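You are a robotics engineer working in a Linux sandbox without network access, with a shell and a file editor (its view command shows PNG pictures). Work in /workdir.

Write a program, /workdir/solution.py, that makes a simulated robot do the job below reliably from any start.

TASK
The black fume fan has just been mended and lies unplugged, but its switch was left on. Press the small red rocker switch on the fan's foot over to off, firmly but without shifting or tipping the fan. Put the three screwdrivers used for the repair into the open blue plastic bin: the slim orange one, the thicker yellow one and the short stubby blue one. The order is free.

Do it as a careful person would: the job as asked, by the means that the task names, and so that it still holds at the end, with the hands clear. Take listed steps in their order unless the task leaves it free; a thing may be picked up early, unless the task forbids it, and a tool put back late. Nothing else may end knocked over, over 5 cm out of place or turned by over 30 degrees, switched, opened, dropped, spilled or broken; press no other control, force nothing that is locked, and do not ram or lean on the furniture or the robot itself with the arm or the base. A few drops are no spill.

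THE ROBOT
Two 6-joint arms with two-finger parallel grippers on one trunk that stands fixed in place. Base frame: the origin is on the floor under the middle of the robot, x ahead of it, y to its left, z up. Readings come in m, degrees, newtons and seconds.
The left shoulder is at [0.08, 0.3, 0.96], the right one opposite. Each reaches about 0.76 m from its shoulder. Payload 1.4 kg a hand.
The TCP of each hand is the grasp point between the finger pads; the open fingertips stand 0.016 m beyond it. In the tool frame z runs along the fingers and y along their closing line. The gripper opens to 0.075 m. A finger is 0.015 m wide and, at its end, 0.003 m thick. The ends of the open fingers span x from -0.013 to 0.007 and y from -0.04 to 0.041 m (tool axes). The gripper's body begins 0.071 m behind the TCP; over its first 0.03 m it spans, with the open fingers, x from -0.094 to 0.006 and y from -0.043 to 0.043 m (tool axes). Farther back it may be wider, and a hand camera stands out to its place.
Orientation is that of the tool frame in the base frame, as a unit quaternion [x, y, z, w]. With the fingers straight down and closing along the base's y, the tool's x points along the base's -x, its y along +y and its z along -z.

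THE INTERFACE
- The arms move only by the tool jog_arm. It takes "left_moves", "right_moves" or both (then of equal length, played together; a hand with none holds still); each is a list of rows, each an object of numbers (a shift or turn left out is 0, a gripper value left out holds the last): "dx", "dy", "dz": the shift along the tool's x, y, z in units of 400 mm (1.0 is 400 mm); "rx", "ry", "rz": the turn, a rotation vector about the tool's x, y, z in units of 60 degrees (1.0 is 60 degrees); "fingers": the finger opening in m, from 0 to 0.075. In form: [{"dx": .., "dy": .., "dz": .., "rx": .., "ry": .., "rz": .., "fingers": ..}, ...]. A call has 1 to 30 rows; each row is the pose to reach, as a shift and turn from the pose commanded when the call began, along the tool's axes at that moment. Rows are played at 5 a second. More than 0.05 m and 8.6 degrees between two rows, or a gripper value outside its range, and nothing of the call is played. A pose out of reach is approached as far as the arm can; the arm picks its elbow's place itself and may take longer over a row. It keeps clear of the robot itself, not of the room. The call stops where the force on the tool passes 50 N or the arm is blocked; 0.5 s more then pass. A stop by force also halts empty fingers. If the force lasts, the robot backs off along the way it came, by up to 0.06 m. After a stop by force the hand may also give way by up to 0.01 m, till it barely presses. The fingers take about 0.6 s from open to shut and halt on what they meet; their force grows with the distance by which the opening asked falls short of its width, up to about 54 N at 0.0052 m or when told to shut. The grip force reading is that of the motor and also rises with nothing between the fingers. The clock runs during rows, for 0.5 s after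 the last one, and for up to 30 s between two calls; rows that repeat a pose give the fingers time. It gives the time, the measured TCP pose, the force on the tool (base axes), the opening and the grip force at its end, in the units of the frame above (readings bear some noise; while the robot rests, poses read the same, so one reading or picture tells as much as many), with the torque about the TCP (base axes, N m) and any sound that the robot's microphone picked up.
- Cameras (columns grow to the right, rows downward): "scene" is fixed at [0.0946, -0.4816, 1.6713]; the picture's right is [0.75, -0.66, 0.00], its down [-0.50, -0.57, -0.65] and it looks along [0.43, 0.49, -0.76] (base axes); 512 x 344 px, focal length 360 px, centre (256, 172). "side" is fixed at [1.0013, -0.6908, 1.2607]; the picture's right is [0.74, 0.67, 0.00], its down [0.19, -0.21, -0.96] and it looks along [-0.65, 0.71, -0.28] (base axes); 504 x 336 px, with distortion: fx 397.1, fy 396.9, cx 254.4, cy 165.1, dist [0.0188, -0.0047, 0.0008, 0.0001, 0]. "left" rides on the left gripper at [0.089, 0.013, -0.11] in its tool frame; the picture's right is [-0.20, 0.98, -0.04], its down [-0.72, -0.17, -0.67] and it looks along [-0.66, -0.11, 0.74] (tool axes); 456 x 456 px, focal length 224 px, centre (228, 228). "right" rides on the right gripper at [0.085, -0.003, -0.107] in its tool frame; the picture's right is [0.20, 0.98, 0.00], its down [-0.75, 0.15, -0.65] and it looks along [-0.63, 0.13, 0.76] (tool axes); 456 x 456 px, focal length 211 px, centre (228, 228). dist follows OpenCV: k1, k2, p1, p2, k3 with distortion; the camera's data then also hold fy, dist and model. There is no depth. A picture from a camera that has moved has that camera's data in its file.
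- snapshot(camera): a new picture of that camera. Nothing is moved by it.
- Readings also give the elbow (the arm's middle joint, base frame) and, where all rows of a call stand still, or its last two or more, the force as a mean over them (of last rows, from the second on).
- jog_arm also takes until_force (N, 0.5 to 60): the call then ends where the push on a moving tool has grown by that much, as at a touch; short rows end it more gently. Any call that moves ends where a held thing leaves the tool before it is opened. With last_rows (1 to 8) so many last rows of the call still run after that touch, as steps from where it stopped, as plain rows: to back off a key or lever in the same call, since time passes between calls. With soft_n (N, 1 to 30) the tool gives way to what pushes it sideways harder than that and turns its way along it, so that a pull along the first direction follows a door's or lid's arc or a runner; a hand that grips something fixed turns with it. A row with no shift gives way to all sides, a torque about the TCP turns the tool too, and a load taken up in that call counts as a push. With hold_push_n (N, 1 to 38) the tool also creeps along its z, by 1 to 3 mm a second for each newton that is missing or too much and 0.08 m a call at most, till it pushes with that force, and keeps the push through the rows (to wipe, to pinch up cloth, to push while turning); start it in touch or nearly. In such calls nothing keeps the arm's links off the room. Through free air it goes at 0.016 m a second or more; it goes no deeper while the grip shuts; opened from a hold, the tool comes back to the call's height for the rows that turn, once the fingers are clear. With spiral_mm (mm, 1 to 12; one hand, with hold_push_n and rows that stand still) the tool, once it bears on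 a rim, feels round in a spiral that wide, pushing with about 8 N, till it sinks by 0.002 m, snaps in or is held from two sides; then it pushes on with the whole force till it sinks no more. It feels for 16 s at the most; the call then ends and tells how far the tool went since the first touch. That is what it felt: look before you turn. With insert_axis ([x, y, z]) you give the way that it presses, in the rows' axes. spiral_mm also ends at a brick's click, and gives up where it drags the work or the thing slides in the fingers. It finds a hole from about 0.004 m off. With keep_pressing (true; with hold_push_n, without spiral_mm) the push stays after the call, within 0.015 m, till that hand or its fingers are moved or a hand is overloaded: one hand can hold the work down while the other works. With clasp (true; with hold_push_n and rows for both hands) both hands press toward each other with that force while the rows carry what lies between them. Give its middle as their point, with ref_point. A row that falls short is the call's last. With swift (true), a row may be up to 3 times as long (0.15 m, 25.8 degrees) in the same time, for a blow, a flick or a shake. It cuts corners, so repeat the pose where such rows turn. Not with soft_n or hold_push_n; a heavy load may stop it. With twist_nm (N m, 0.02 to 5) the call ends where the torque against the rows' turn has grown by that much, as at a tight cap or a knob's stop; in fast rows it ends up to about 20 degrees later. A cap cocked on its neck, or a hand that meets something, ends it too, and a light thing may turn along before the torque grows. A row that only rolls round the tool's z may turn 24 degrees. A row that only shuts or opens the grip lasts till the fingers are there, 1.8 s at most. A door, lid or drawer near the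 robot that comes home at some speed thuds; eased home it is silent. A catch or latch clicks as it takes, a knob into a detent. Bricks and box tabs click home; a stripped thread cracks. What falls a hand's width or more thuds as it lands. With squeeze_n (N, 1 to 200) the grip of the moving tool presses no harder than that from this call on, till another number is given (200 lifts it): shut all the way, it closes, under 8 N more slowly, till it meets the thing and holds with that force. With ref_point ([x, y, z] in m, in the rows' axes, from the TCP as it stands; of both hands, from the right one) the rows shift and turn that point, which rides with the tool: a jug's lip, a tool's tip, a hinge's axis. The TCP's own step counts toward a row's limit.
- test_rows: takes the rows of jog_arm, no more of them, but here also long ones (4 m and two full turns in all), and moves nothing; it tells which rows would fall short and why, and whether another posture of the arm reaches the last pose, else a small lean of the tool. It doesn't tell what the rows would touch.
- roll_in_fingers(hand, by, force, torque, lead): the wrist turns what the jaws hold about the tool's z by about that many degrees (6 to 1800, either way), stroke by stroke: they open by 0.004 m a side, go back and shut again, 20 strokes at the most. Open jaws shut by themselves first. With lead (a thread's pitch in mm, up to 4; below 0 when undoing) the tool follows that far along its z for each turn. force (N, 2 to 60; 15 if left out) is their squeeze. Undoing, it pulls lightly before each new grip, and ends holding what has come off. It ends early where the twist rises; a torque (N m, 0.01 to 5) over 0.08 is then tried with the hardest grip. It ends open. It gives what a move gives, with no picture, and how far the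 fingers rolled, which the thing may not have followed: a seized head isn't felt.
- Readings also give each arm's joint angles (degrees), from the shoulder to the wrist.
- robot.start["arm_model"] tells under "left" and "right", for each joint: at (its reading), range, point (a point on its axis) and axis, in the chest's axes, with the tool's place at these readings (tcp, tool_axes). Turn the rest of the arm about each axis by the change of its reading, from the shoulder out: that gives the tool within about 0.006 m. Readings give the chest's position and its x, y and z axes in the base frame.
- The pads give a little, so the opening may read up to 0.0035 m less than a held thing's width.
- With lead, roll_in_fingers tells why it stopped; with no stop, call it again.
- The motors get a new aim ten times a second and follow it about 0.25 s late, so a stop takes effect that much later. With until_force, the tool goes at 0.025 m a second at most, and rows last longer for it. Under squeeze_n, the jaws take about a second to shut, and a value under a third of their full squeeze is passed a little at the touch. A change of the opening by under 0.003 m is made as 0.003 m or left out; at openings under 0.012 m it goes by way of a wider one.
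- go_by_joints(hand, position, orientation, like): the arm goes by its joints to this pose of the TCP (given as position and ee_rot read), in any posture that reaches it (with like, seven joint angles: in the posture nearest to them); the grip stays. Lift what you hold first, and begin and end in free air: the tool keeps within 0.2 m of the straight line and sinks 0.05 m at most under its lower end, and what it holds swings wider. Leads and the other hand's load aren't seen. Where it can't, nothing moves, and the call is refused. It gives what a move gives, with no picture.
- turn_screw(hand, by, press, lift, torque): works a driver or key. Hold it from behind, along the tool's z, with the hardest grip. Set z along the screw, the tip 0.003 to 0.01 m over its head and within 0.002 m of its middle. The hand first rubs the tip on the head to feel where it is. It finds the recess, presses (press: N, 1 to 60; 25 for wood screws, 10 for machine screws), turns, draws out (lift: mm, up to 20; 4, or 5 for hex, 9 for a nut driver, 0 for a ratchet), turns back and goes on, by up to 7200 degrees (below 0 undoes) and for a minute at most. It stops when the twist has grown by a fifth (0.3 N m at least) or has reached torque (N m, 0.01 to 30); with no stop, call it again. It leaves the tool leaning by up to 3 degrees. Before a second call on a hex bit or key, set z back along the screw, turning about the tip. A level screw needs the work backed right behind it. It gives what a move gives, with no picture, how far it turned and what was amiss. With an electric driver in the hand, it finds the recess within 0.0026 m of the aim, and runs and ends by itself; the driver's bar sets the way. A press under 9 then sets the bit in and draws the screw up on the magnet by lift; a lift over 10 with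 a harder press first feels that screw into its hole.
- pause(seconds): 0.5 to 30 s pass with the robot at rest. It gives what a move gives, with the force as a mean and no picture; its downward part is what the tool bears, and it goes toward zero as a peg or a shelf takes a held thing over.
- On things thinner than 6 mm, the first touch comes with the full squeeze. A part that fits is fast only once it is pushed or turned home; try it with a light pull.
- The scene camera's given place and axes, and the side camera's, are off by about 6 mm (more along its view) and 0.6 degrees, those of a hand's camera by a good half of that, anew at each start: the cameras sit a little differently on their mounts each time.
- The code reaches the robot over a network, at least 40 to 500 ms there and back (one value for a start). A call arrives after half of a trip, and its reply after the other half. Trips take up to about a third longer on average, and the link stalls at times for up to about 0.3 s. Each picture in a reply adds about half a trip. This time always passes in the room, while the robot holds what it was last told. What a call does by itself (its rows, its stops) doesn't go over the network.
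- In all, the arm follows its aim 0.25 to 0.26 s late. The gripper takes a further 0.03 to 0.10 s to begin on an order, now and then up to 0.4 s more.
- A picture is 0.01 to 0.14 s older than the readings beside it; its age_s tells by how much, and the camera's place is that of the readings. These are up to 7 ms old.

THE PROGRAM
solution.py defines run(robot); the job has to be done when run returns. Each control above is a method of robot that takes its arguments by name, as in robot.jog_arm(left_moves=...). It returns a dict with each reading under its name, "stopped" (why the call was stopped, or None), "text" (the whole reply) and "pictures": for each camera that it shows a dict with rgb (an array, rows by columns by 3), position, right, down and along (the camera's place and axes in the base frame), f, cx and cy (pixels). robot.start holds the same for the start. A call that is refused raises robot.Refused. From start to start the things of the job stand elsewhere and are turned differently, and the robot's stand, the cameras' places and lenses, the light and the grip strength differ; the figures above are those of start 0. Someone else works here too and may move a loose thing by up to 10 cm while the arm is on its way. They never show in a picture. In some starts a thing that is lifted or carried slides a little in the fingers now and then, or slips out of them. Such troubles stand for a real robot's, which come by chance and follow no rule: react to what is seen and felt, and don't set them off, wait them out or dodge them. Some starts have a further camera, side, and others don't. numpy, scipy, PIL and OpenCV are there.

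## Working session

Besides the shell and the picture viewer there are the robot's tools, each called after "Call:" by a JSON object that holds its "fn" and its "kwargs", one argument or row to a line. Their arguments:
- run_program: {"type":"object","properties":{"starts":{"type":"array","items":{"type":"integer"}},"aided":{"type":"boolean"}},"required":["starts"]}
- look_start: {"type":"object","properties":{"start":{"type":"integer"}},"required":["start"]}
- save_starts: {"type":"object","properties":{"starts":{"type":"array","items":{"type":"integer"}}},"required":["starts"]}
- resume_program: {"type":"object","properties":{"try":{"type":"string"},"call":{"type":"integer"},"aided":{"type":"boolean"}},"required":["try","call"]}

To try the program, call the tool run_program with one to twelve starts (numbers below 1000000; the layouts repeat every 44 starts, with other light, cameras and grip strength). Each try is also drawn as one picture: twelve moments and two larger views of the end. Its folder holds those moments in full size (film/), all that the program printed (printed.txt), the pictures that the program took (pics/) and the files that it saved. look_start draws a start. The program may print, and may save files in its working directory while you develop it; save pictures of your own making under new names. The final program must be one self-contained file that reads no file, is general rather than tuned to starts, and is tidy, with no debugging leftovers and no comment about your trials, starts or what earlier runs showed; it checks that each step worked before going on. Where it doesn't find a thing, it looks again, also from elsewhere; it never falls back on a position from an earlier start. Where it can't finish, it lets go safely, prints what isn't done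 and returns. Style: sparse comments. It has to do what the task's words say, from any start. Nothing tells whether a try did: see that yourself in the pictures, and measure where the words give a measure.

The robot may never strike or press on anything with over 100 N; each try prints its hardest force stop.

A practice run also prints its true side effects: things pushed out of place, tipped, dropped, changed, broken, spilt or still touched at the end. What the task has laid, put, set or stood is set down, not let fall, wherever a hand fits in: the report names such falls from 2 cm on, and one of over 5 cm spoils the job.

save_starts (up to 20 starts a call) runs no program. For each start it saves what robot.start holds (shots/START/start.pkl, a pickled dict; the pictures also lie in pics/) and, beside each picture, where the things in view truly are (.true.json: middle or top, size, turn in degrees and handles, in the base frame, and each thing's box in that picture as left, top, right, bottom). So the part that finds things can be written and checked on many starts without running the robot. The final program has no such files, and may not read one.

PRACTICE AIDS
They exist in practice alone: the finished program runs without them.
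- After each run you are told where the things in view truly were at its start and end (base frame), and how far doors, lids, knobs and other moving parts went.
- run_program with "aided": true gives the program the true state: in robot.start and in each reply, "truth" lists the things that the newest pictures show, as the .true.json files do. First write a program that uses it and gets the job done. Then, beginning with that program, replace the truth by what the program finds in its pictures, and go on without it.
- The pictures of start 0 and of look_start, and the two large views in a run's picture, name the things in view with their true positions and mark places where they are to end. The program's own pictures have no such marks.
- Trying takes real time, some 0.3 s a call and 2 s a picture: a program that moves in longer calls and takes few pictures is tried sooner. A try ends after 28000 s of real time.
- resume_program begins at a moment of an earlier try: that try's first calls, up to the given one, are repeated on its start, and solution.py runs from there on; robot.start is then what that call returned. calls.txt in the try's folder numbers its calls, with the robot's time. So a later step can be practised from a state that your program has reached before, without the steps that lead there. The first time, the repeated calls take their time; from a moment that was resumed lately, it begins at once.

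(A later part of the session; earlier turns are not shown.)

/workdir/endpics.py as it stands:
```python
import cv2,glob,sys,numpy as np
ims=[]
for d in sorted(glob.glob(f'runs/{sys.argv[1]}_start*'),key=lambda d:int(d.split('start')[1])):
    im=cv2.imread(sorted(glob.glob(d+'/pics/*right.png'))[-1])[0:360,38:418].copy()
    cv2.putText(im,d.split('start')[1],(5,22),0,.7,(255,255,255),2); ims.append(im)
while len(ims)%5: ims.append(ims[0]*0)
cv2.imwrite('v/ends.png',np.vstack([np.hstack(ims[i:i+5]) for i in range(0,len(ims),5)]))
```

Call:
{"fn": "run_program", "kwargs": {
  "starts": [30022,31036,32038,33008,34023,35000,36017,37033,38001,39018],
  "aided": false
}}

```text
start 30022: the program ran to its end; ended at 476 s after 204 calls; force stops 0; side effects: flat screwdriver was let fall 3 cm into its place; picture: runs/035_start30022/film.png
truly, at the start (base frame, m): fume fan middle [0.636, 0.208, 0.846], turned -90.0 degrees; flat screwdriver middle [0.682, 0.037, 0.784], turned -116.0 degrees; knob bin middle [0.592, -0.279, 0.833], turned 2.0 degrees; stubby screwdriver middle [0.538, -0.023, 0.791], turned 25.0 degrees; cross-head screwdriver middle [0.699, -0.079, 0.79], turned 4.0 degrees; skirted knob middle [0.559, -0.305, 0.787], turned 143.0 degrees; dome knob middle [0.558, -0.341, 0.789], turned 2.0 degrees; barrel knob middle [0.56, -0.27, 0.787], turned -76.0 degrees; dome knob middle [0.59, -0.261, 0.789], turned -29.0 degrees; barrel knob middle [0.594, -0.301, 0.787], turned -170.0 degrees; skirted knob middle [0.598, -0.346, 0.787], turned 49.0 degrees; dome knob middle [0.625, -0.308, 0.789], turned -123.0 degrees; skirted knob middle [0.626, -0.261, 0.787], turned 18.0 degrees; barrel knob middle [0.626, -0.35, 0.787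], turned 96.0 degrees; fume fan plug middle [0.634, 0.329, 0.794], turned -76.0 degrees; fan rotor middle [0.636, 0.208, 0.852], turned to 0.0 degrees (shut 0.0, open 360.0)
truly, at the end (base frame, m): fume fan switch middle [0.605, 0.163, 0.801], turned to -12.0 degrees (shut -12.0, open 12.0); fume fan middle [0.636, 0.208, 0.846], turned -90.0 degrees; flat screwdriver middle [0.575, -0.282, 0.788], turned 87.0 degrees; knob bin middle [0.592, -0.279, 0.833], turned 2.0 degrees; stubby screwdriver middle [0.611, -0.255, 0.795], turned -84.0 degrees; cross-head screwdriver middle [0.621, -0.282, 0.795], turned 81.0 degrees; dome knob middle [0.554, -0.341, 0.789], turned 3.0 degrees; skirted knob middle [0.558, -0.304, 0.787], turned 144.0 degrees; barrel knob middle [0.552, -0.264, 0.787], turned -72.0 degrees; skirted knob middle [0.591, -0.345, 0.787], turned 46.0 degrees
truly, parts that move: fan rotor turns from 0 (shut) to 360 (open) degrees: 0 at the start, 0 to 0 on the way, 0 at the end; fume fan switch turns from -12 (shut) to 12 (open) degrees: 12 at the start, -12 to 12 on the way, -12 at the end

start 31036: the program ran to its end; ended at 543 s after 252 calls; force stops 0; side effects: none; picture: runs/035_start31036/film.png
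truly, at the start (base frame, m): fume fan switch middle [0.605, 0.163, 0.873], turned to 12.0 degrees (shut -12.0, open 12.0); fume fan middle [0.638, 0.216, 0.921], turned -89.0 degrees; flat screwdriver middle [0.656, 0.0, 0.853], turned 169.0 degrees; knob bin middle [0.551, -0.341, 0.906], turned -107.0 degrees; stubby screwdriver middle [0.515, 0.117, 0.862], turned -165.0 degrees; cross-head screwdriver middle [0.693, -0.068, 0.86], turned 2.0 degrees; skirted knob middle [0.482, -0.324, 0.857], turned -60.0 degrees; dome knob middle [0.5, -0.285, 0.86], turned -107.0 degrees; barrel knob middle [0.528, -0.335, 0.857], turned 81.0 degrees; skirted knob middle [0.536, -0.299, 0.857], turned 34.0 degrees; fume fan plug middle [0.648, 0.35, 0.865], turned -80.0 degrees; fume fan cord middle [0.654, 0.306, 0.879]; fan rotor middle [0.638, 0.216, 0.928], turned to 0.0 degrees (shut 0.0, open 360.0); barrel knob middle [0.57, -0.311, 0.857], turned 175.0 degrees; dome knob middle [0.569, -0.344, 0.86], turned -138.0 degrees; roll of copper tape middle [0.767, 0.178, 0.872], turned -39.0 degrees
truly, at the end (base frame, m): fume fan switch middle [0.605, 0.163, 0.873], turned to -12.0 degrees (shut -12.0, open 12.0); fume fan middle [0.638, 0.216, 0.921], turned -89.0 degrees; flat screwdriver middle [0.538, -0.32, 0.87], turned -21.0 degrees; knob bin middle [0.551, -0.341, 0.906], turned -107.0 degrees; stubby screwdriver middle [0.584, -0.376, 0.866], turned 165.0 degrees; cross-head screwdriver middle [0.559, -0.332, 0.865], turned -180.0 degrees; skirted knob middle [0.481, -0.324, 0.857], turned -60.0 degrees; dome knob middle [0.51, -0.365, 0.86], turned 128.0 degrees; dome knob middle [0.5, -0.285, 0.86], turned -106.0 degrees; barrel knob middle [0.528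, -0.335, 0.857], turned 81.0 degrees; skirted knob middle [0.536, -0.299, 0.857], turned 34.0 degrees; dome knob middle [0.566, -0.353, 0.86], turned -137.0 degrees; barrel knob middle [0.569, -0.308, 0.857], turned 178.0 degrees; fan rotor middle [0.638, 0.216, 0.928], turned to -0.0 degrees (shut 0.0, open 360.0); fume fan plug middle [0.648, 0.35, 0.865], turned -80.0 degrees; fume fan cord middle [0.654, 0.306, 0.879]
truly, parts that move: fume fan switch turns from -12 (shut) to 12 (open) degrees: 12 at the start, -12 to 12 on the way, -12 at the end; fan rotor turns from 0 (shut) to 360 (open) degrees: 0 at the start, 0 to 0 on the way, -0 at the end; range dial turns from 0 (shut) to 240 (open) degrees: 0 at the start, 0 to 0 on the way, -0 at the end

start 32038: the program ran to its end; ended at 406 s after 191 calls; force stops 0; side effects: none; picture: runs/035_start32038/film.png
truly, at the start (base frame, m): fume fan switch middle [0.58, 0.063, 0.782], turned to 12.0 degrees (shut -12.0, open 12.0); fume fan middle [0.621, 0.11, 0.833], turned -95.0 degrees; flat screwdriver middle [0.455, -0.143, 0.762], turned -130.0 degrees; knob bin middle [0.483, -0.391, 0.81], turned -152.0 degrees; stubby screwdriver middle [0.46, 0.004, 0.769], turned 165.0 degrees; cross-head screwdriver middle [0.621, -0.183, 0.769], turned -5.0 degrees; barrel knob middle [0.42, -0.339, 0.764], turned -58.0 degrees; skirted knob middle [0.447, -0.33, 0.765], turned -105.0 degrees; dome knob middle [0.44, -0.379, 0.768], turned 83.0 degrees; dome knob middle [0.485, -0.317, 0.768], turned -152.0 degrees; barrel knob middle [0.471, -0.371, 0.764], turned 36.0 degrees; skirted knob middle [0.501, -0.353, 0.765], turned -11.0 degrees; dome knob middle [0.493, -0.407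, 0.768], turned 177.0 degrees; barrel knob middle [0.516, -0.385, 0.764], turned 130.0 degrees; fume fan plug middle [0.646, 0.244, 0.773], turned -101.0 degrees; fan rotor middle [0.62, 0.11, 0.84], turned to 0.0 degrees (shut 0.0, open 360.0)
truly, at the end (base frame, m): fume fan switch middle [0.581, 0.063, 0.782], turned to -12.0 degrees (shut -12.0, open 12.0); fume fan middle [0.621, 0.11, 0.833], turned -95.0 degrees; flat screwdriver middle [0.467, -0.397, 0.771], turned 115.0 degrees; knob bin middle [0.483, -0.391, 0.81], turned -152.0 degrees; stubby screwdriver middle [0.52, -0.427, 0.772], turned 120.0 degrees; cross-head screwdriver middle [0.487, -0.366, 0.776], turned -67.0 degrees; barrel knob middle [0.42, -0.339, 0.764], turned -58.0 degrees; dome knob middle [0.44, -0.379, 0.768], turned 83.0 degrees; skirted knob middle [0.447, -0.33, 0.765], turned -105.0 degrees; barrel knob middle [0.46, -0.381, 0.764], turned 35.0 degrees; skirted knob middle [0.453, -0.425, 0.765], turned -137.0 degrees; dome knob middle [0.489, -0.316, 0.768], turned -152.0 degrees; barrel knob middle [0.516, -0.385, 0.764], turned 130.0 degrees
truly, parts that move: fume fan switch turns from -12 (shut) to 12 (open) degrees: 12 at the start, -12 to 12 on the way, -12 at the end; fan rotor turns from 0 (shut) to 360 (open) degrees: 0 at the start, 0 to 0 on the way, -0 at the end; range dial turns from 0 (shut) to 240 (open) degrees: 0 at the start, 0 to 0 on the way, 0 at the end

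start 33008: the program ran to its end; ended at 568 s after 238 calls; force stops 0; side effects: none; picture: runs/035_start33008/film.png
truly, at the start (base frame, m): fume fan switch middle [0.554, 0.163, 0.886], turned to 12.0 degrees (shut -12.0, open 12.0); fume fan middle [0.585, 0.215, 0.933], turned -87.0 degrees; flat screwdriver middle [0.652, 0.025, 0.868], turned 2.0 degrees; knob bin middle [0.54, -0.274, 0.922], turned 40.0 degrees; stubby screwdriver middle [0.431, 0.145, 0.878], turned -180.0 degrees; cross-head screwdriver middle [0.63, -0.092, 0.875], turned 3.0 degrees; barrel knob middle [0.509, -0.288, 0.871], turned -38.0 degrees; fume fan plug middle [0.597, 0.342, 0.881], turned -87.0 degrees; fan rotor middle [0.585, 0.215, 0.939], turned to 0.0 degrees (shut 0.0, open 360.0); dome knob middle [0.527, -0.262, 0.875], turned 9.0 degrees; fume fan cord middle [0.625, 0.279, 0.911]; skirted knob middle [0.557, -0.239, 0.872], turned 56.0 degrees; dome knob middle [0.586, -0.276, 0.875], turned -85.0 degrees; barrel knob middle [0.613, -0.31, 0.871], turned 134.0 degrees; roll of copper tape middle [0.715, 0.162, 0.887], turned -68.0 degrees; neck screw middle [0.771, 0.453, 0.864], turned -34.0 degrees
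truly, at the end (base frame, m): fume fan switch middle [0.554, 0.163, 0.886], turned to -12.0 degrees (shut -12.0, open 12.0); fume fan middle [0.585, 0.215, 0.933], turned -87.0 degrees; flat screwdriver middle [0.552, -0.251, 0.885], turned 113.0 degrees; knob bin middle [0.54, -0.274, 0.922], turned 40.0 degrees; stubby screwdriver middle [0.526, -0.226, 0.882], turned -51.0 degrees; cross-head screwdriver middle [0.517, -0.287, 0.886], turned 137.0 degrees; barrel knob middle [0.508, -0.288, 0.871], turned -38.0 degrees; dome knob middle [0.527, -0.262, 0.875], turned 9.0 degrees; fan rotor middle [0.585, 0.215, 0.939], turned to 0.0 degrees (shut 0.0, open 360.0); fume fan plug middle [0.597, 0.342, 0.881], turned -87.0 degrees; skirted knob middle [0.557, -0.239, 0.872], turned 56.0 degrees; dome knob middle [0.586, -0.276, 0.875], turned -85.0 degrees; fume fan cord middle [0.625, 0.279, 0.911]; barrel knob middle [0.617, -0.307, 0.871], turned 131.0 degrees
truly, parts that move: fume fan switch turns from -12 (shut) to 12 (open) degrees: 12 at the start, -12 to 12 on the way, -12 at the end; fan rotor turns from 0 (shut) to 360 (open) degrees: 0 at the start, 0 to 0 on the way, 0 at the end; range dial turns from 0 (shut) to 240 (open) degrees: 0 at the start, 0 to 0 on the way, 0 at the end

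start 34023: the program ran to its end; ended at 505 s after 236 calls; force stops 0; side effects: none; picture: runs/035_start34023/film.png
truly, at the start (base frame, m): fume fan middle [0.607, 0.191, 0.831], turned -88.0 degrees; flat screwdriver middle [0.787, 0.0, 0.763], turned 8.0 degrees; knob bin middle [0.58, -0.38, 0.811], turned -3.0 degrees; stubby screwdriver middle [0.512, 0.052, 0.771], turned 33.0 degrees; cross-head screwdriver middle [0.634, -0.096, 0.767], turned 2.0 degrees; barrel knob middle [0.547, -0.368, 0.766], turned -81.0 degrees; skirted knob middle [0.544, -0.403, 0.766], turned 138.0 degrees; dome knob middle [0.579, -0.362, 0.769], turned -34.0 degrees; dome knob middle [0.539, -0.44, 0.769], turned -3.0 degrees; barrel knob middle [0.58, -0.402, 0.766], turned -175.0 degrees; fan rotor middle [0.607, 0.191, 0.838], turned to 0.0 degrees (shut 0.0, open 360.0); fume fan plug middle [0.622, 0.315, 0.777], turned -89.0 degrees; skirted knob middle [0.58, -0.448, 0.766], turned 44.0 degrees; dome knob middle [0.612, -0.412, 0.769], turned -128.0 degrees; fume fan cord middle [0.653, 0.247, 0.799]; black test lead middle [0.75, -0.154, 0.784]
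truly, at the end (base frame, m): fume fan switch middle [0.574, 0.146, 0.783], turned to -12.0 degrees (shut -12.0, open 12.0); fume fan middle [0.607, 0.191, 0.831], turned -88.0 degrees; flat screwdriver middle [0.602, -0.38, 0.774], turned 75.0 degrees; knob bin middle [0.571, -0.379, 0.811], turned -2.0 degrees; stubby screwdriver middle [0.589, -0.355, 0.774], turned -89.0 degrees; cross-head screwdriver middle [0.527, -0.393, 0.773], turned -104.0 degrees; skirted knob middle [0.538, -0.403, 0.766], turned 139.0 degrees; dome knob middle [0.535, -0.441, 0.769], turned -1.0 degrees; barrel knob middle [0.554, -0.381, 0.766], turned -84.0 degrees; dome knob middle [0.571, -0.367, 0.769], turned -31.0 degrees; barrel knob middle [0.574, -0.402, 0.766], turned -174.0 degrees; skirted knob middle [0.565, -0.447, 0.766], turned 46.0 degrees
truly, parts that move: fan rotor turns from 0 (shut) to 360 (open) degrees: 0 at the start, 0 to 0 on the way, 0 at the end; fume fan switch turns from -12 (shut) to 12 (open) degrees: 12 at the start, -12 to 12 on the way, -12 at the end; range dial turns from 0 (shut) to 240 (open) degrees: 0 at the start, 0 to 0 on the way, 0 at the end

start 35000: the program ran to its end; ended at 491 s after 218 calls; force stops 0; side effects: none; picture: runs/035_start35000/film.png
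truly, at the start (base frame, m): fume fan switch middle [0.584, 0.171, 0.889], turned to 12.0 degrees (shut -12.0, open 12.0); fume fan middle [0.618, 0.217, 0.938], turned -89.0 degrees; flat screwdriver middle [0.546, 0.01, 0.87], turned 1.0 degrees; knob bin middle [0.504, -0.304, 0.923], turned 166.0 degrees; stubby screwdriver middle [0.521, 0.113, 0.88], turned 71.0 degrees; cross-head screwdriver middle [0.648, -0.084, 0.877], turned 0.0 degrees; skirted knob middle [0.466, -0.312, 0.875], turned -178.0 degrees; dome knob middle [0.48, -0.264, 0.877], turned 41.0 degrees; dome knob middle [0.501, -0.322, 0.877], turned 135.0 degrees; barrel knob middle [0.509, -0.28, 0.874], turned -6.0 degrees; barrel knob middle [0.532, -0.321, 0.874], turned 88.0 degrees; skirted knob middle [0.543, -0.286, 0.875], turned -53.0 degrees; fume fan plug middle [0.639, 0.36, 0.882], turned -107.0 degrees; fume fan cord middle [0.672, 0.292, 0.924]; roll of copper tape middle [0.78, 0.162, 0.888], turned -118.0 degrees; spare pickup middle [0.823, 0.284, 0.872], turned -57.0 degrees
truly, at the end (base frame, m): fume fan switch middle [0.576, 0.175, 0.889], turned to -12.0 degrees (shut -12.0, open 12.0); fume fan middle [0.611, 0.22, 0.938], turned -92.0 degrees; flat screwdriver middle [0.512, -0.311, 0.874], turned -109.0 degrees; knob bin middle [0.504, -0.304, 0.923], turned 166.0 degrees; stubby screwdriver middle [0.519, -0.351, 0.883], turned 79.0 degrees; cross-head screwdriver middle [0.554, -0.306, 0.885], turned 78.0 degrees; skirted knob middle [0.466, -0.312, 0.875], turned -178.0 degrees; dome knob middle [0.497, -0.322, 0.877], turned 134.0 degrees; dome knob middle [0.48, -0.264, 0.877], turned 41.0 degrees; barrel knob middle [0.501, -0.278, 0.874], turned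 -5.0 degrees; barrel knob middle [0.536, -0.321, 0.874], turned 91.0 degrees; skirted knob middle [0.543, -0.286, 0.875], turned -53.0 degrees; fan rotor middle [0.611, 0.22, 0.944], turned to 1.3 degrees (shut 0.0, open 360.0); fume fan plug middle [0.638, 0.361, 0.882], turned -107.0 degrees; fume fan cord middle [0.665, 0.292, 0.923]
truly, parts that move: fume fan switch turns from -12 (shut) to 12 (open) degrees: 12 at the start, -12 to 12 on the way, -12 at the end; fan rotor turns from 0 (shut) to 360 (open) degrees: 0 at the start, 0 to 1.3 on the way, 1.3 at the end; range dial turns from 0 (shut) to 240 (open) degrees: 0 at the start, 0 to 0 on the way, 0 at the end

start 36017: the program ran to its end; ended at 387 s after 167 calls; force stops 0; side effects: none; picture: runs/035_start36017/film.png
truly, at the start (base frame, m): fume fan switch middle [0.553, 0.088, 0.864], turned to 12.0 degrees (shut -12.0, open 12.0); fume fan middle [0.593, 0.131, 0.914], turned -95.0 degrees; flat screwdriver middle [0.63, -0.103, 0.844], turned 0.0 degrees; knob bin middle [0.449, -0.314, 0.895], turned -13.0 degrees; stubby screwdriver middle [0.532, -0.021, 0.852], turned 110.0 degrees; cross-head screwdriver middle [0.592, -0.169, 0.851], turned -5.0 degrees; skirted knob middle [0.438, -0.38, 0.847], turned 34.0 degrees; skirted knob middle [0.411, -0.331, 0.847], turned 128.0 degrees; barrel knob middle [0.464, -0.39, 0.846], turned 81.0 degrees; barrel knob middle [0.445, -0.336, 0.846], turned 175.0 degrees; barrel knob middle [0.42, -0.298, 0.846], turned -91.0 degrees; dome knob middle [0.473, -0.35, 0.849], turned -138.0 degrees; dome knob middle [0.451, -0.297, 0.849], turned -44.0 degrees; skirted knob middle [0.485, -0.306, 0.847], turned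 3.0 degrees; fan rotor middle [0.593, 0.131, 0.921], turned to 0.0 degrees (shut 0.0, open 360.0); fume fan plug middle [0.608, 0.227, 0.857], turned -76.0 degrees
truly, at the end (base frame, m): fume fan switch middle [0.554, 0.088, 0.864], turned to -12.0 degrees (shut -12.0, open 12.0); fume fan middle [0.593, 0.131, 0.914], turned -95.0 degrees; flat screwdriver middle [0.473, -0.309, 0.859], turned 69.0 degrees; knob bin middle [0.449, -0.314, 0.895], turned -13.0 degrees; stubby screwdriver middle [0.468, -0.278, 0.856], turned -107.0 degrees; cross-head screwdriver middle [0.429, -0.316, 0.854], turned 82.0 degrees; skirted knob middle [0.442, -0.382, 0.847], turned 33.0 degrees; barrel knob middle [0.459, -0.335, 0.846], turned 170.0 degrees; barrel knob middle [0.464, -0.39, 0.846], turned 81.0 degrees; dome knob middle [0.475, -0.35, 0.849], turned -137.0 degrees; skirted knob middle [0.487, -0.306, 0.847], turned 4.0 degrees; fume fan plug middle [0.608, 0.227, 0.857], turned -77.0 degrees; fan rotor middle [0.593, 0.131, 0.921], turned to -0.0 degrees (shut 0.0, open 360.0)
truly, parts that move: fume fan switch turns from -12 (shut) to 12 (open) degrees: 12 at the start, -12 to 12 on the way, -12 at the end; fan rotor turns from 0 (shut) to 360 (open) degrees: 0 at the start, 0 to 0 on the way, -0 at the end; range dial turns from 0 (shut) to 240 (open) degrees: 0 at the start, 0 to 0 on the way, 0 at the end

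start 37033: the program ran to its end; ended at 553 s after 248 calls; force stops 0; side effects: none; picture: runs/035_start37033/film.png
truly, at the start (base frame, m): fume fan switch middle [0.475, 0.286, 0.878], turned to 12.0 degrees (shut -12.0, open 12.0); fume fan middle [0.492, 0.345, 0.93], turned -69.0 degrees; flat screwdriver middle [0.595, 0.116, 0.858], turned -11.0 degrees; knob bin middle [0.537, -0.255, 0.91], turned 144.0 degrees; stubby screwdriver middle [0.435, 0.164, 0.869], turned -8.0 degrees; cross-head screwdriver middle [0.61, 0.037, 0.865], turned 2.0 degrees; fan rotor middle [0.492, 0.345, 0.936], turned to 0.0 degrees (shut 0.0, open 360.0); skirted knob middle [0.502, -0.248, 0.862], turned 160.0 degrees; dome knob middle [0.529, -0.27, 0.864], turned 113.0 degrees; fume fan cord middle [0.501, 0.432, 0.877]; dome knob middle [0.529, -0.214, 0.864], turned 19.0 degrees; barrel knob middle [0.549, -0.237, 0.862], turned -28.0 degrees; barrel knob middle [0.557, -0.281, 0.862], turned 66.0 degrees; barrel knob middle [0.554, -0.181, 0.862], turned -122.0 degrees; skirted knob middle [0.578, -0.255, 0.862], turned -75.0 degrees; skirted knob middle [0.573, -0.2, 0.862], turned -169.0 degrees
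truly, at the end (base frame, m): fume fan switch middle [0.476, 0.286, 0.878], turned to -12.0 degrees (shut -12.0, open 12.0); fume fan middle [0.492, 0.345, 0.93], turned -69.0 degrees; flat screwdriver middle [0.519, -0.241, 0.861], turned 49.0 degrees; knob bin middle [0.537, -0.255, 0.91], turned 144.0 degrees; stubby screwdriver middle [0.535, -0.298, 0.872], turned 47.0 degrees; cross-head screwdriver middle [0.553, -0.258, 0.878], turned -125.0 degrees; fume fan cord middle [0.501, 0.432, 0.877]; skirted knob middle [0.49, -0.237, 0.862], turned 162.0 degrees; dome knob middle [0.529, -0.27, 0.864], turned 113.0 degrees; dome knob middle [0.529, -0.213, 0.864], turned 19.0 degrees; barrel knob middle [0.546, -0.237, 0.862], turned -27.0 degrees; barrel knob middle [0.563, -0.285, 0.862], turned 65.0 degrees; fume fan plug middle [0.583, 0.448, 0.871], turned -90.0 degrees; skirted knob middle [0.578, -0.255, 0.862], turned -75.0 degrees; barrel knob middle [0.548, -0.175, 0.862], turned -117.0 degrees; skirted knob middle [0.571, -0.199, 0.862], turned -170.0 degrees
truly, parts that move: fume fan switch turns from -12 (shut) to 12 (open) degrees: 12 at the start, -12 to 12 on the way, -12 at the end; fan rotor turns from 0 (shut) to 360 (open) degrees: 0 at the start, 0 to 0 on the way, 0 at the end

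start 38001: the program ran to its end; ended at 573 s after 229 calls; force stops 0; side effects: none; picture: runs/035_start38001/film.png
truly, at the start (base frame, m): fume fan switch middle [0.475, 0.286, 0.878], turned to 12.0 degrees (shut -12.0, open 12.0); fume fan middle [0.492, 0.345, 0.93], turned -69.0 degrees; flat screwdriver middle [0.595, 0.116, 0.858], turned -11.0 degrees; knob bin middle [0.537, -0.255, 0.91], turned 144.0 degrees; stubby screwdriver middle [0.435, 0.164, 0.869], turned -8.0 degrees; cross-head screwdriver middle [0.61, 0.037, 0.865], turned 2.0 degrees; fume fan cord middle [0.503, 0.433, 0.876]; fume fan plug middle [0.587, 0.448, 0.871], turned -90.0 degrees; roll of copper tape middle [0.636, 0.288, 0.878], turned -69.0 degrees
truly, at the end (base frame, m): fume fan switch middle [0.476, 0.286, 0.878], turned to -12.0 degrees (shut -12.0, open 12.0); fume fan middle [0.492, 0.345, 0.93], turned -69.0 degrees; flat screwdriver middle [0.548, -0.268, 0.876], turned -129.0 degrees; knob bin middle [0.537, -0.255, 0.91], turned 144.0 degrees; stubby screwdriver middle [0.537, -0.297, 0.872], turned 58.0 degrees; cross-head screwdriver middle [0.512, -0.259, 0.871], turned -127.0 degrees; fume fan cord middle [0.503, 0.433, 0.876]; fume fan plug middle [0.587, 0.448, 0.871], turned -90.0 degrees; roll of copper tape middle [0.636, 0.288, 0.878], turned -69.0 degrees
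truly, parts that move: fume fan switch turns from -12 (shut) to 12 (open) degrees: 12 at the start, -12 to 12 on the way, -12 at the end; fan rotor turns from 0 (shut) to 360 (open) degrees: 0 at the start, 0 to 0 on the way, 0 at the end; range dial turns from 0 (shut) to 240 (open) degrees: 0 at the start, 0 to 0 on the way, 0 at the end; zero knob turns from -120 (shut) to 120 (open) degrees: 0 at the start, 0 to 0 on the way, 0 at the end

start 39018: the program ran to its end; ended at 466 s after 219 calls; force stops 0; side effects: none; picture: runs/035_start39018/film.png
truly, at the start (base frame, m): fume fan switch middle [0.576, 0.171, 0.789], turned to 12.0 degrees (shut -12.0, open 12.0); fume fan middle [0.606, 0.224, 0.84], turned -82.0 degrees; flat screwdriver middle [0.504, -0.046, 0.768], turned -70.0 degrees; knob bin middle [0.533, -0.25, 0.817], turned -44.0 degrees; stubby screwdriver middle [0.501, 0.161, 0.776], turned -6.0 degrees; cross-head screwdriver middle [0.663, -0.025, 0.774], turned 5.0 degrees; dome knob middle [0.466, -0.27, 0.774], turned -44.0 degrees; skirted knob middle [0.488, -0.301, 0.772], turned 3.0 degrees; barrel knob middle [0.504, -0.323, 0.771], turned 50.0 degrees; skirted knob middle [0.493, -0.246, 0.772], turned 97.0 degrees; barrel knob middle [0.518, -0.267, 0.771], turned 144.0 degrees; dome knob middle [0.534, -0.293, 0.774], turned -169.0 degrees; barrel knob middle [0.518, -0.222, 0.771], turned -122.0 degrees; dome knob middle [0.544, -0.237, 0.774], turned -75.0 degrees; skirted knob middle [0.567, -0.261, 0.772], turned -28.0 degrees; fan rotor middle [0.605, 0.224, 0.846], turned to -0.0 degrees (shut 0.0, open 360.0)
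truly, at the end (base frame, m): fume fan switch middle [0.577, 0.171, 0.789], turned to -11.9 degrees (shut -12.0, open 12.0); fume fan middle [0.606, 0.224, 0.84], turned -82.0 degrees; flat screwdriver middle [0.543, -0.26, 0.782], turned -166.0 degrees; knob bin middle [0.533, -0.25, 0.817], turned -44.0 degrees; stubby screwdriver middle [0.567, -0.231, 0.78], turned -133.0 degrees; cross-head screwdriver middle [0.513, -0.242, 0.778], turned 49.0 degrees; dome knob middle [0.452, -0.261, 0.774], turned -49.0 degrees; skirted knob middle [0.485, -0.232, 0.772], turned 109.0 degrees; barrel knob middle [0.519, -0.267, 0.771], turned 144.0 degrees; dome knob middle [0.534, -0.293, 0.774], turned -169.0 degrees; barrel knob middle [0.518, -0.222, 0.771], turned -122.0 degrees; dome knob middle [0.543, -0.235, 0.774], turned -76.0 degrees; fan rotor middle [0.605, 0.224, 0.846], turned to -0.0 degrees (shut 0.0, open 360.0); skirted knob middle [0.565, -0.277, 0.772], turned -32.0 degrees; fume fan plug middle [0.602, 0.372, 0.781], turned -82.0 degrees
truly, parts that move: fume fan switch turns from -12 (shut) to 12 (open) degrees: 12 at the start, -12 to 12 on the way, -11.9 at the end; fan rotor turns from 0 (shut) to 360 (open) degrees: -0 at the start, -0 to -0 on the way, -0 at the end; range dial turns from 0 (shut) to 240 (open) degrees: 0 at the start, 0 to 0 on the way, 0 at the end; zero knob turns from -120 (shut) to 120 (open) degrees: -0 at the start, -0 to -0 on the way, -0 at the end
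```

```bash
cd /workdir && cmp solution.py final_035.py && python endpics.py 035 && ls && wc -l solution.py
```

```text
ba.py
ba2.py
build.py
cache
common.py
dev.py
dev_tail.py
e.py
ed.py
endpics.py
exp1.py
exp2.py
exp_head.py
final_026.py
final_031.py
final_035.py
kin.py
lg.py
lk.py
mont.py
o1.txt
o2.txt
pics
runs
seq.py
shots
solution.py
src
src_v1
start0
t1.py
t10.py
t11.py
t12.py
t13.py
t14.py
t15.py
t16.py
t17.py
t18.py
t19.py
t2.py
t20.py
t21.py
t22.py
t23.py
t24.py
t25.py
t26.py
t27.py
t28.py
t29.py
t3.py
t30.py
t31.py
t32.py
t33.py
t34.py
t4.py
t5.py
t6.py
t7.py
t8.py
t9.py
tab.py
unused.py
v
1729 solution.py
```

View /workdir/v/ends.png

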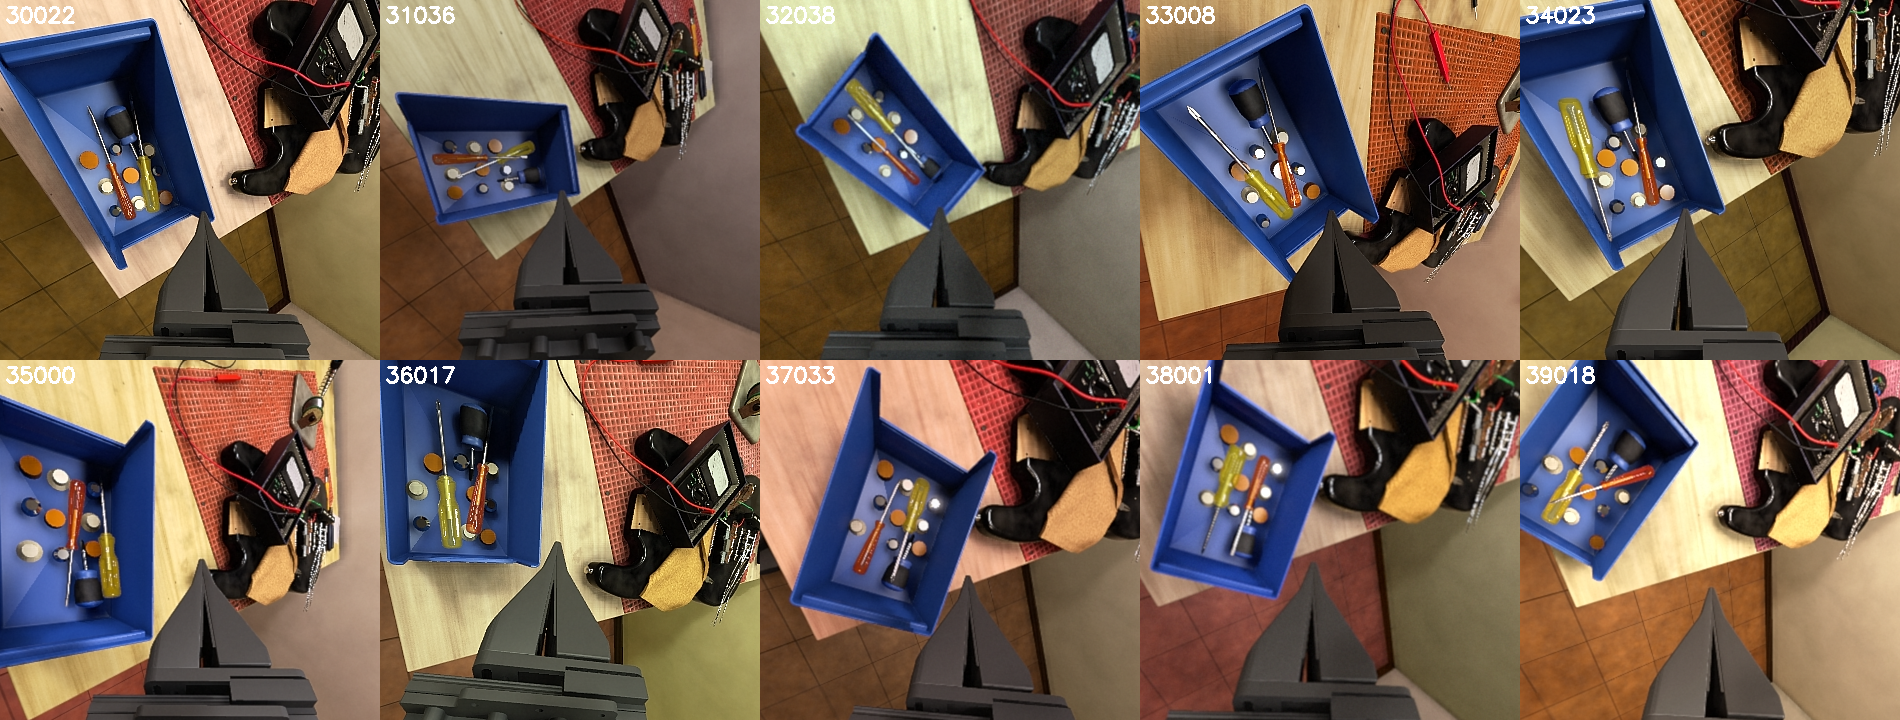

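```bash
cd /workdir && ls runs | tail -12 && ls runs/035_start35000 && ls src && wc -l src/*.py && cat seq.py && cat runs/035_start35000/calls.txt | cut -c1-200 | head -150
```

```text
034_start7054
034_start8816
035_start30022
035_start31036
035_start32038
035_start33008
035_start34023
035_start35000
035_start36017
035_start37033
035_start38001
035_start39018
calls.txt
film
film.png
pics
printed.txt
solution.py
a_geometry.py
b_views.py
c_calibrate.py
d_world.py
e_find.py
f_plan.py
g_robot.py
h_job.py
  206 src/a_geometry.py
  127 src/b_views.py
   97 src/c_calibrate.py
  158 src/d_world.py
  306 src/e_find.py
  287 src/f_plan.py
  161 src/g_robot.py
  416 src/h_job.py
 1758 total
import cv2,glob,sys,os,numpy as np
d,lo,hi=sys.argv[1].replace('_','_start'),int(sys.argv[2]),int(sys.argv[3]); w=int(sys.argv[4]) if len(sys.argv)>4 else 200
ims=[]
for f in sorted(glob.glob(f'runs/{d}/pics/*.png')):
    b=os.path.basename(f)
    if lo<=int(b[:3])<=hi and ('left' in b or 'right' in b):
        im=cv2.resize(cv2.imread(f),(w,w),interpolation=cv2.INTER_AREA); cv2.putText(im,b[:5],(3,w-6),0,.5,(255,255,255),2); ims.append(im)
c=max(1,1800//w); c=min(c,len(ims))
while len(ims)%c: ims.append(ims[0]*0)
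cv2.imwrite('v/a.png',np.vstack([np.hstack(ims[i:i+c]) for i in range(0,len(ims),c)])); print(len(ims))
1 3.4 s jog_arm
2 3.5 s snapshot
3 3.8 s snapshot
4 3.9 s snapshot
5 4.1 s snapshot
6 7.6 s jog_arm
7 7.7 s snapshot
8 7.9 s snapshot
9 10.2 s jog_arm
10 10.3 s snapshot
11 15.0 s jog_arm
12 15.1 s snapshot
13 19.8 s jog_arm
14 19.9 s snapshot
15 20.1 s snapshot
16 22.4 s jog_arm
17 22.5 s snapshot
18 27.2 s jog_arm
19 27.3 s snapshot
20 47.7 s jog_arm
21 52.3 s jog_arm
22 52.4 s snapshot
23 54.5 s jog_arm
24 54.6 s snapshot
25 56.4 s jog_arm
26 57.4 s jog_arm
27 58.4 s jog_arm
28 59.4 s jog_arm
29 61.3 s jog_arm
30 62.7 s jog_arm
31 62.8 s snapshot
32 64.3 s jog_arm
33 65.8 s jog_arm
34 67.2 s jog_arm
35 68.6 s jog_arm
36 70.0 s jog_arm
37 71.5 s jog_arm
38 72.9 s jog_arm
39 74.3 s jog_arm
40 75.7 s jog_arm
41 77.2 s jog_arm
42 78.8 s jog_arm
43 81.6 s jog_arm
44 83.2 s jog_arm
45 85.3 s jog_arm
46 85.4 s snapshot
47 90.3 s jog_arm
48 95.5 s jog_arm
49 95.6 s snapshot
50 100.9 s jog_arm
51 105.7 s jog_arm
52 105.8 s snapshot
53 116.9 s jog_arm
54 121.1 s jog_arm
55 121.2 s snapshot
56 123.8 s jog_arm
57 125.6 s jog_arm
58 127.2 s jog_arm
59 127.4 s snapshot
60 129.1 s jog_arm
61 130.6 s jog_arm
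62 132.4 s jog_arm
63 133.8 s jog_arm
64 135.2 s jog_arm
65 135.4 s snapshot
66 137.1 s jog_arm
67 139.8 s jog_arm
68 141.2 s jog_arm
69 143.8 s jog_arm
70 150.0 s jog_arm
71 153.8 s jog_arm
72 154.9 s jog_arm
73 156.7 s jog_arm
74 158.5 s jog_arm
75 160.3 s jog_arm
76 162.0 s jog_arm
77 164.0 s jog_arm
78 174.5 s jog_arm
79 179.5 s jog_arm
80 179.6 s snapshot
81 185.0 s jog_arm
82 189.4 s jog_arm
83 189.5 s snapshot
84 194.4 s jog_arm
85 194.5 s snapshot
86 196.9 s jog_arm
87 197.1 s snapshot
88 199.9 s jog_arm
89 200.1 s snapshot
90 200.2 s snapshot
91 200.4 s snapshot
92 200.6 s snapshot
93 220.2 s jog_arm
94 220.3 s snapshot
95 222.5 s jog_arm
96 224.1 s jog_arm
97 225.7 s jog_arm
98 225.9 s snapshot
99 227.6 s jog_arm
100 229.0 s jog_arm
101 230.9 s jog_arm
102 232.3 s jog_arm
103 232.5 s snapshot
104 234.2 s jog_arm
105 236.6 s jog_arm
106 238.1 s jog_arm
107 240.5 s jog_arm
108 245.8 s jog_arm
109 250.5 s jog_arm
110 250.6 s snapshot
111 252.5 s jog_arm
112 254.3 s jog_arm
113 256.2 s jog_arm
114 258.0 s jog_arm
115 259.8 s jog_arm
116 261.7 s jog_arm
117 263.5 s jog_arm
118 265.3 s jog_arm
119 266.9 s jog_arm
120 270.2 s jog_arm
121 275.1 s jog_arm
122 279.7 s jog_arm
123 279.8 s snapshot
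124 285.1 s jog_arm
125 289.7 s jog_arm
126 289.8 s snapshot
127 299.0 s jog_arm
128 299.2 s snapshot
129 301.3 s jog_arm
130 302.9 s jog_arm
131 304.6 s jog_arm
132 304.7 s snapshot
133 306.4 s jog_arm
134 307.9 s jog_arm
135 308.9 s jog_arm
136 310.7 s jog_arm
137 312.2 s jog_arm
138 312.3 s snapshot
139 314.1 s jog_arm
140 316.5 s jog_arm
141 317.9 s jog_arm
142 320.3 s jog_arm
143 325.9 s jog_arm
144 326.9 s jog_arm
145 327.0 s snapshot
146 329.0 s jog_arm
147 330.8 s jog_arm
148 332.6 s jog_arm
149 334.5 s jog_arm
150 336.3 s jog_arm
```

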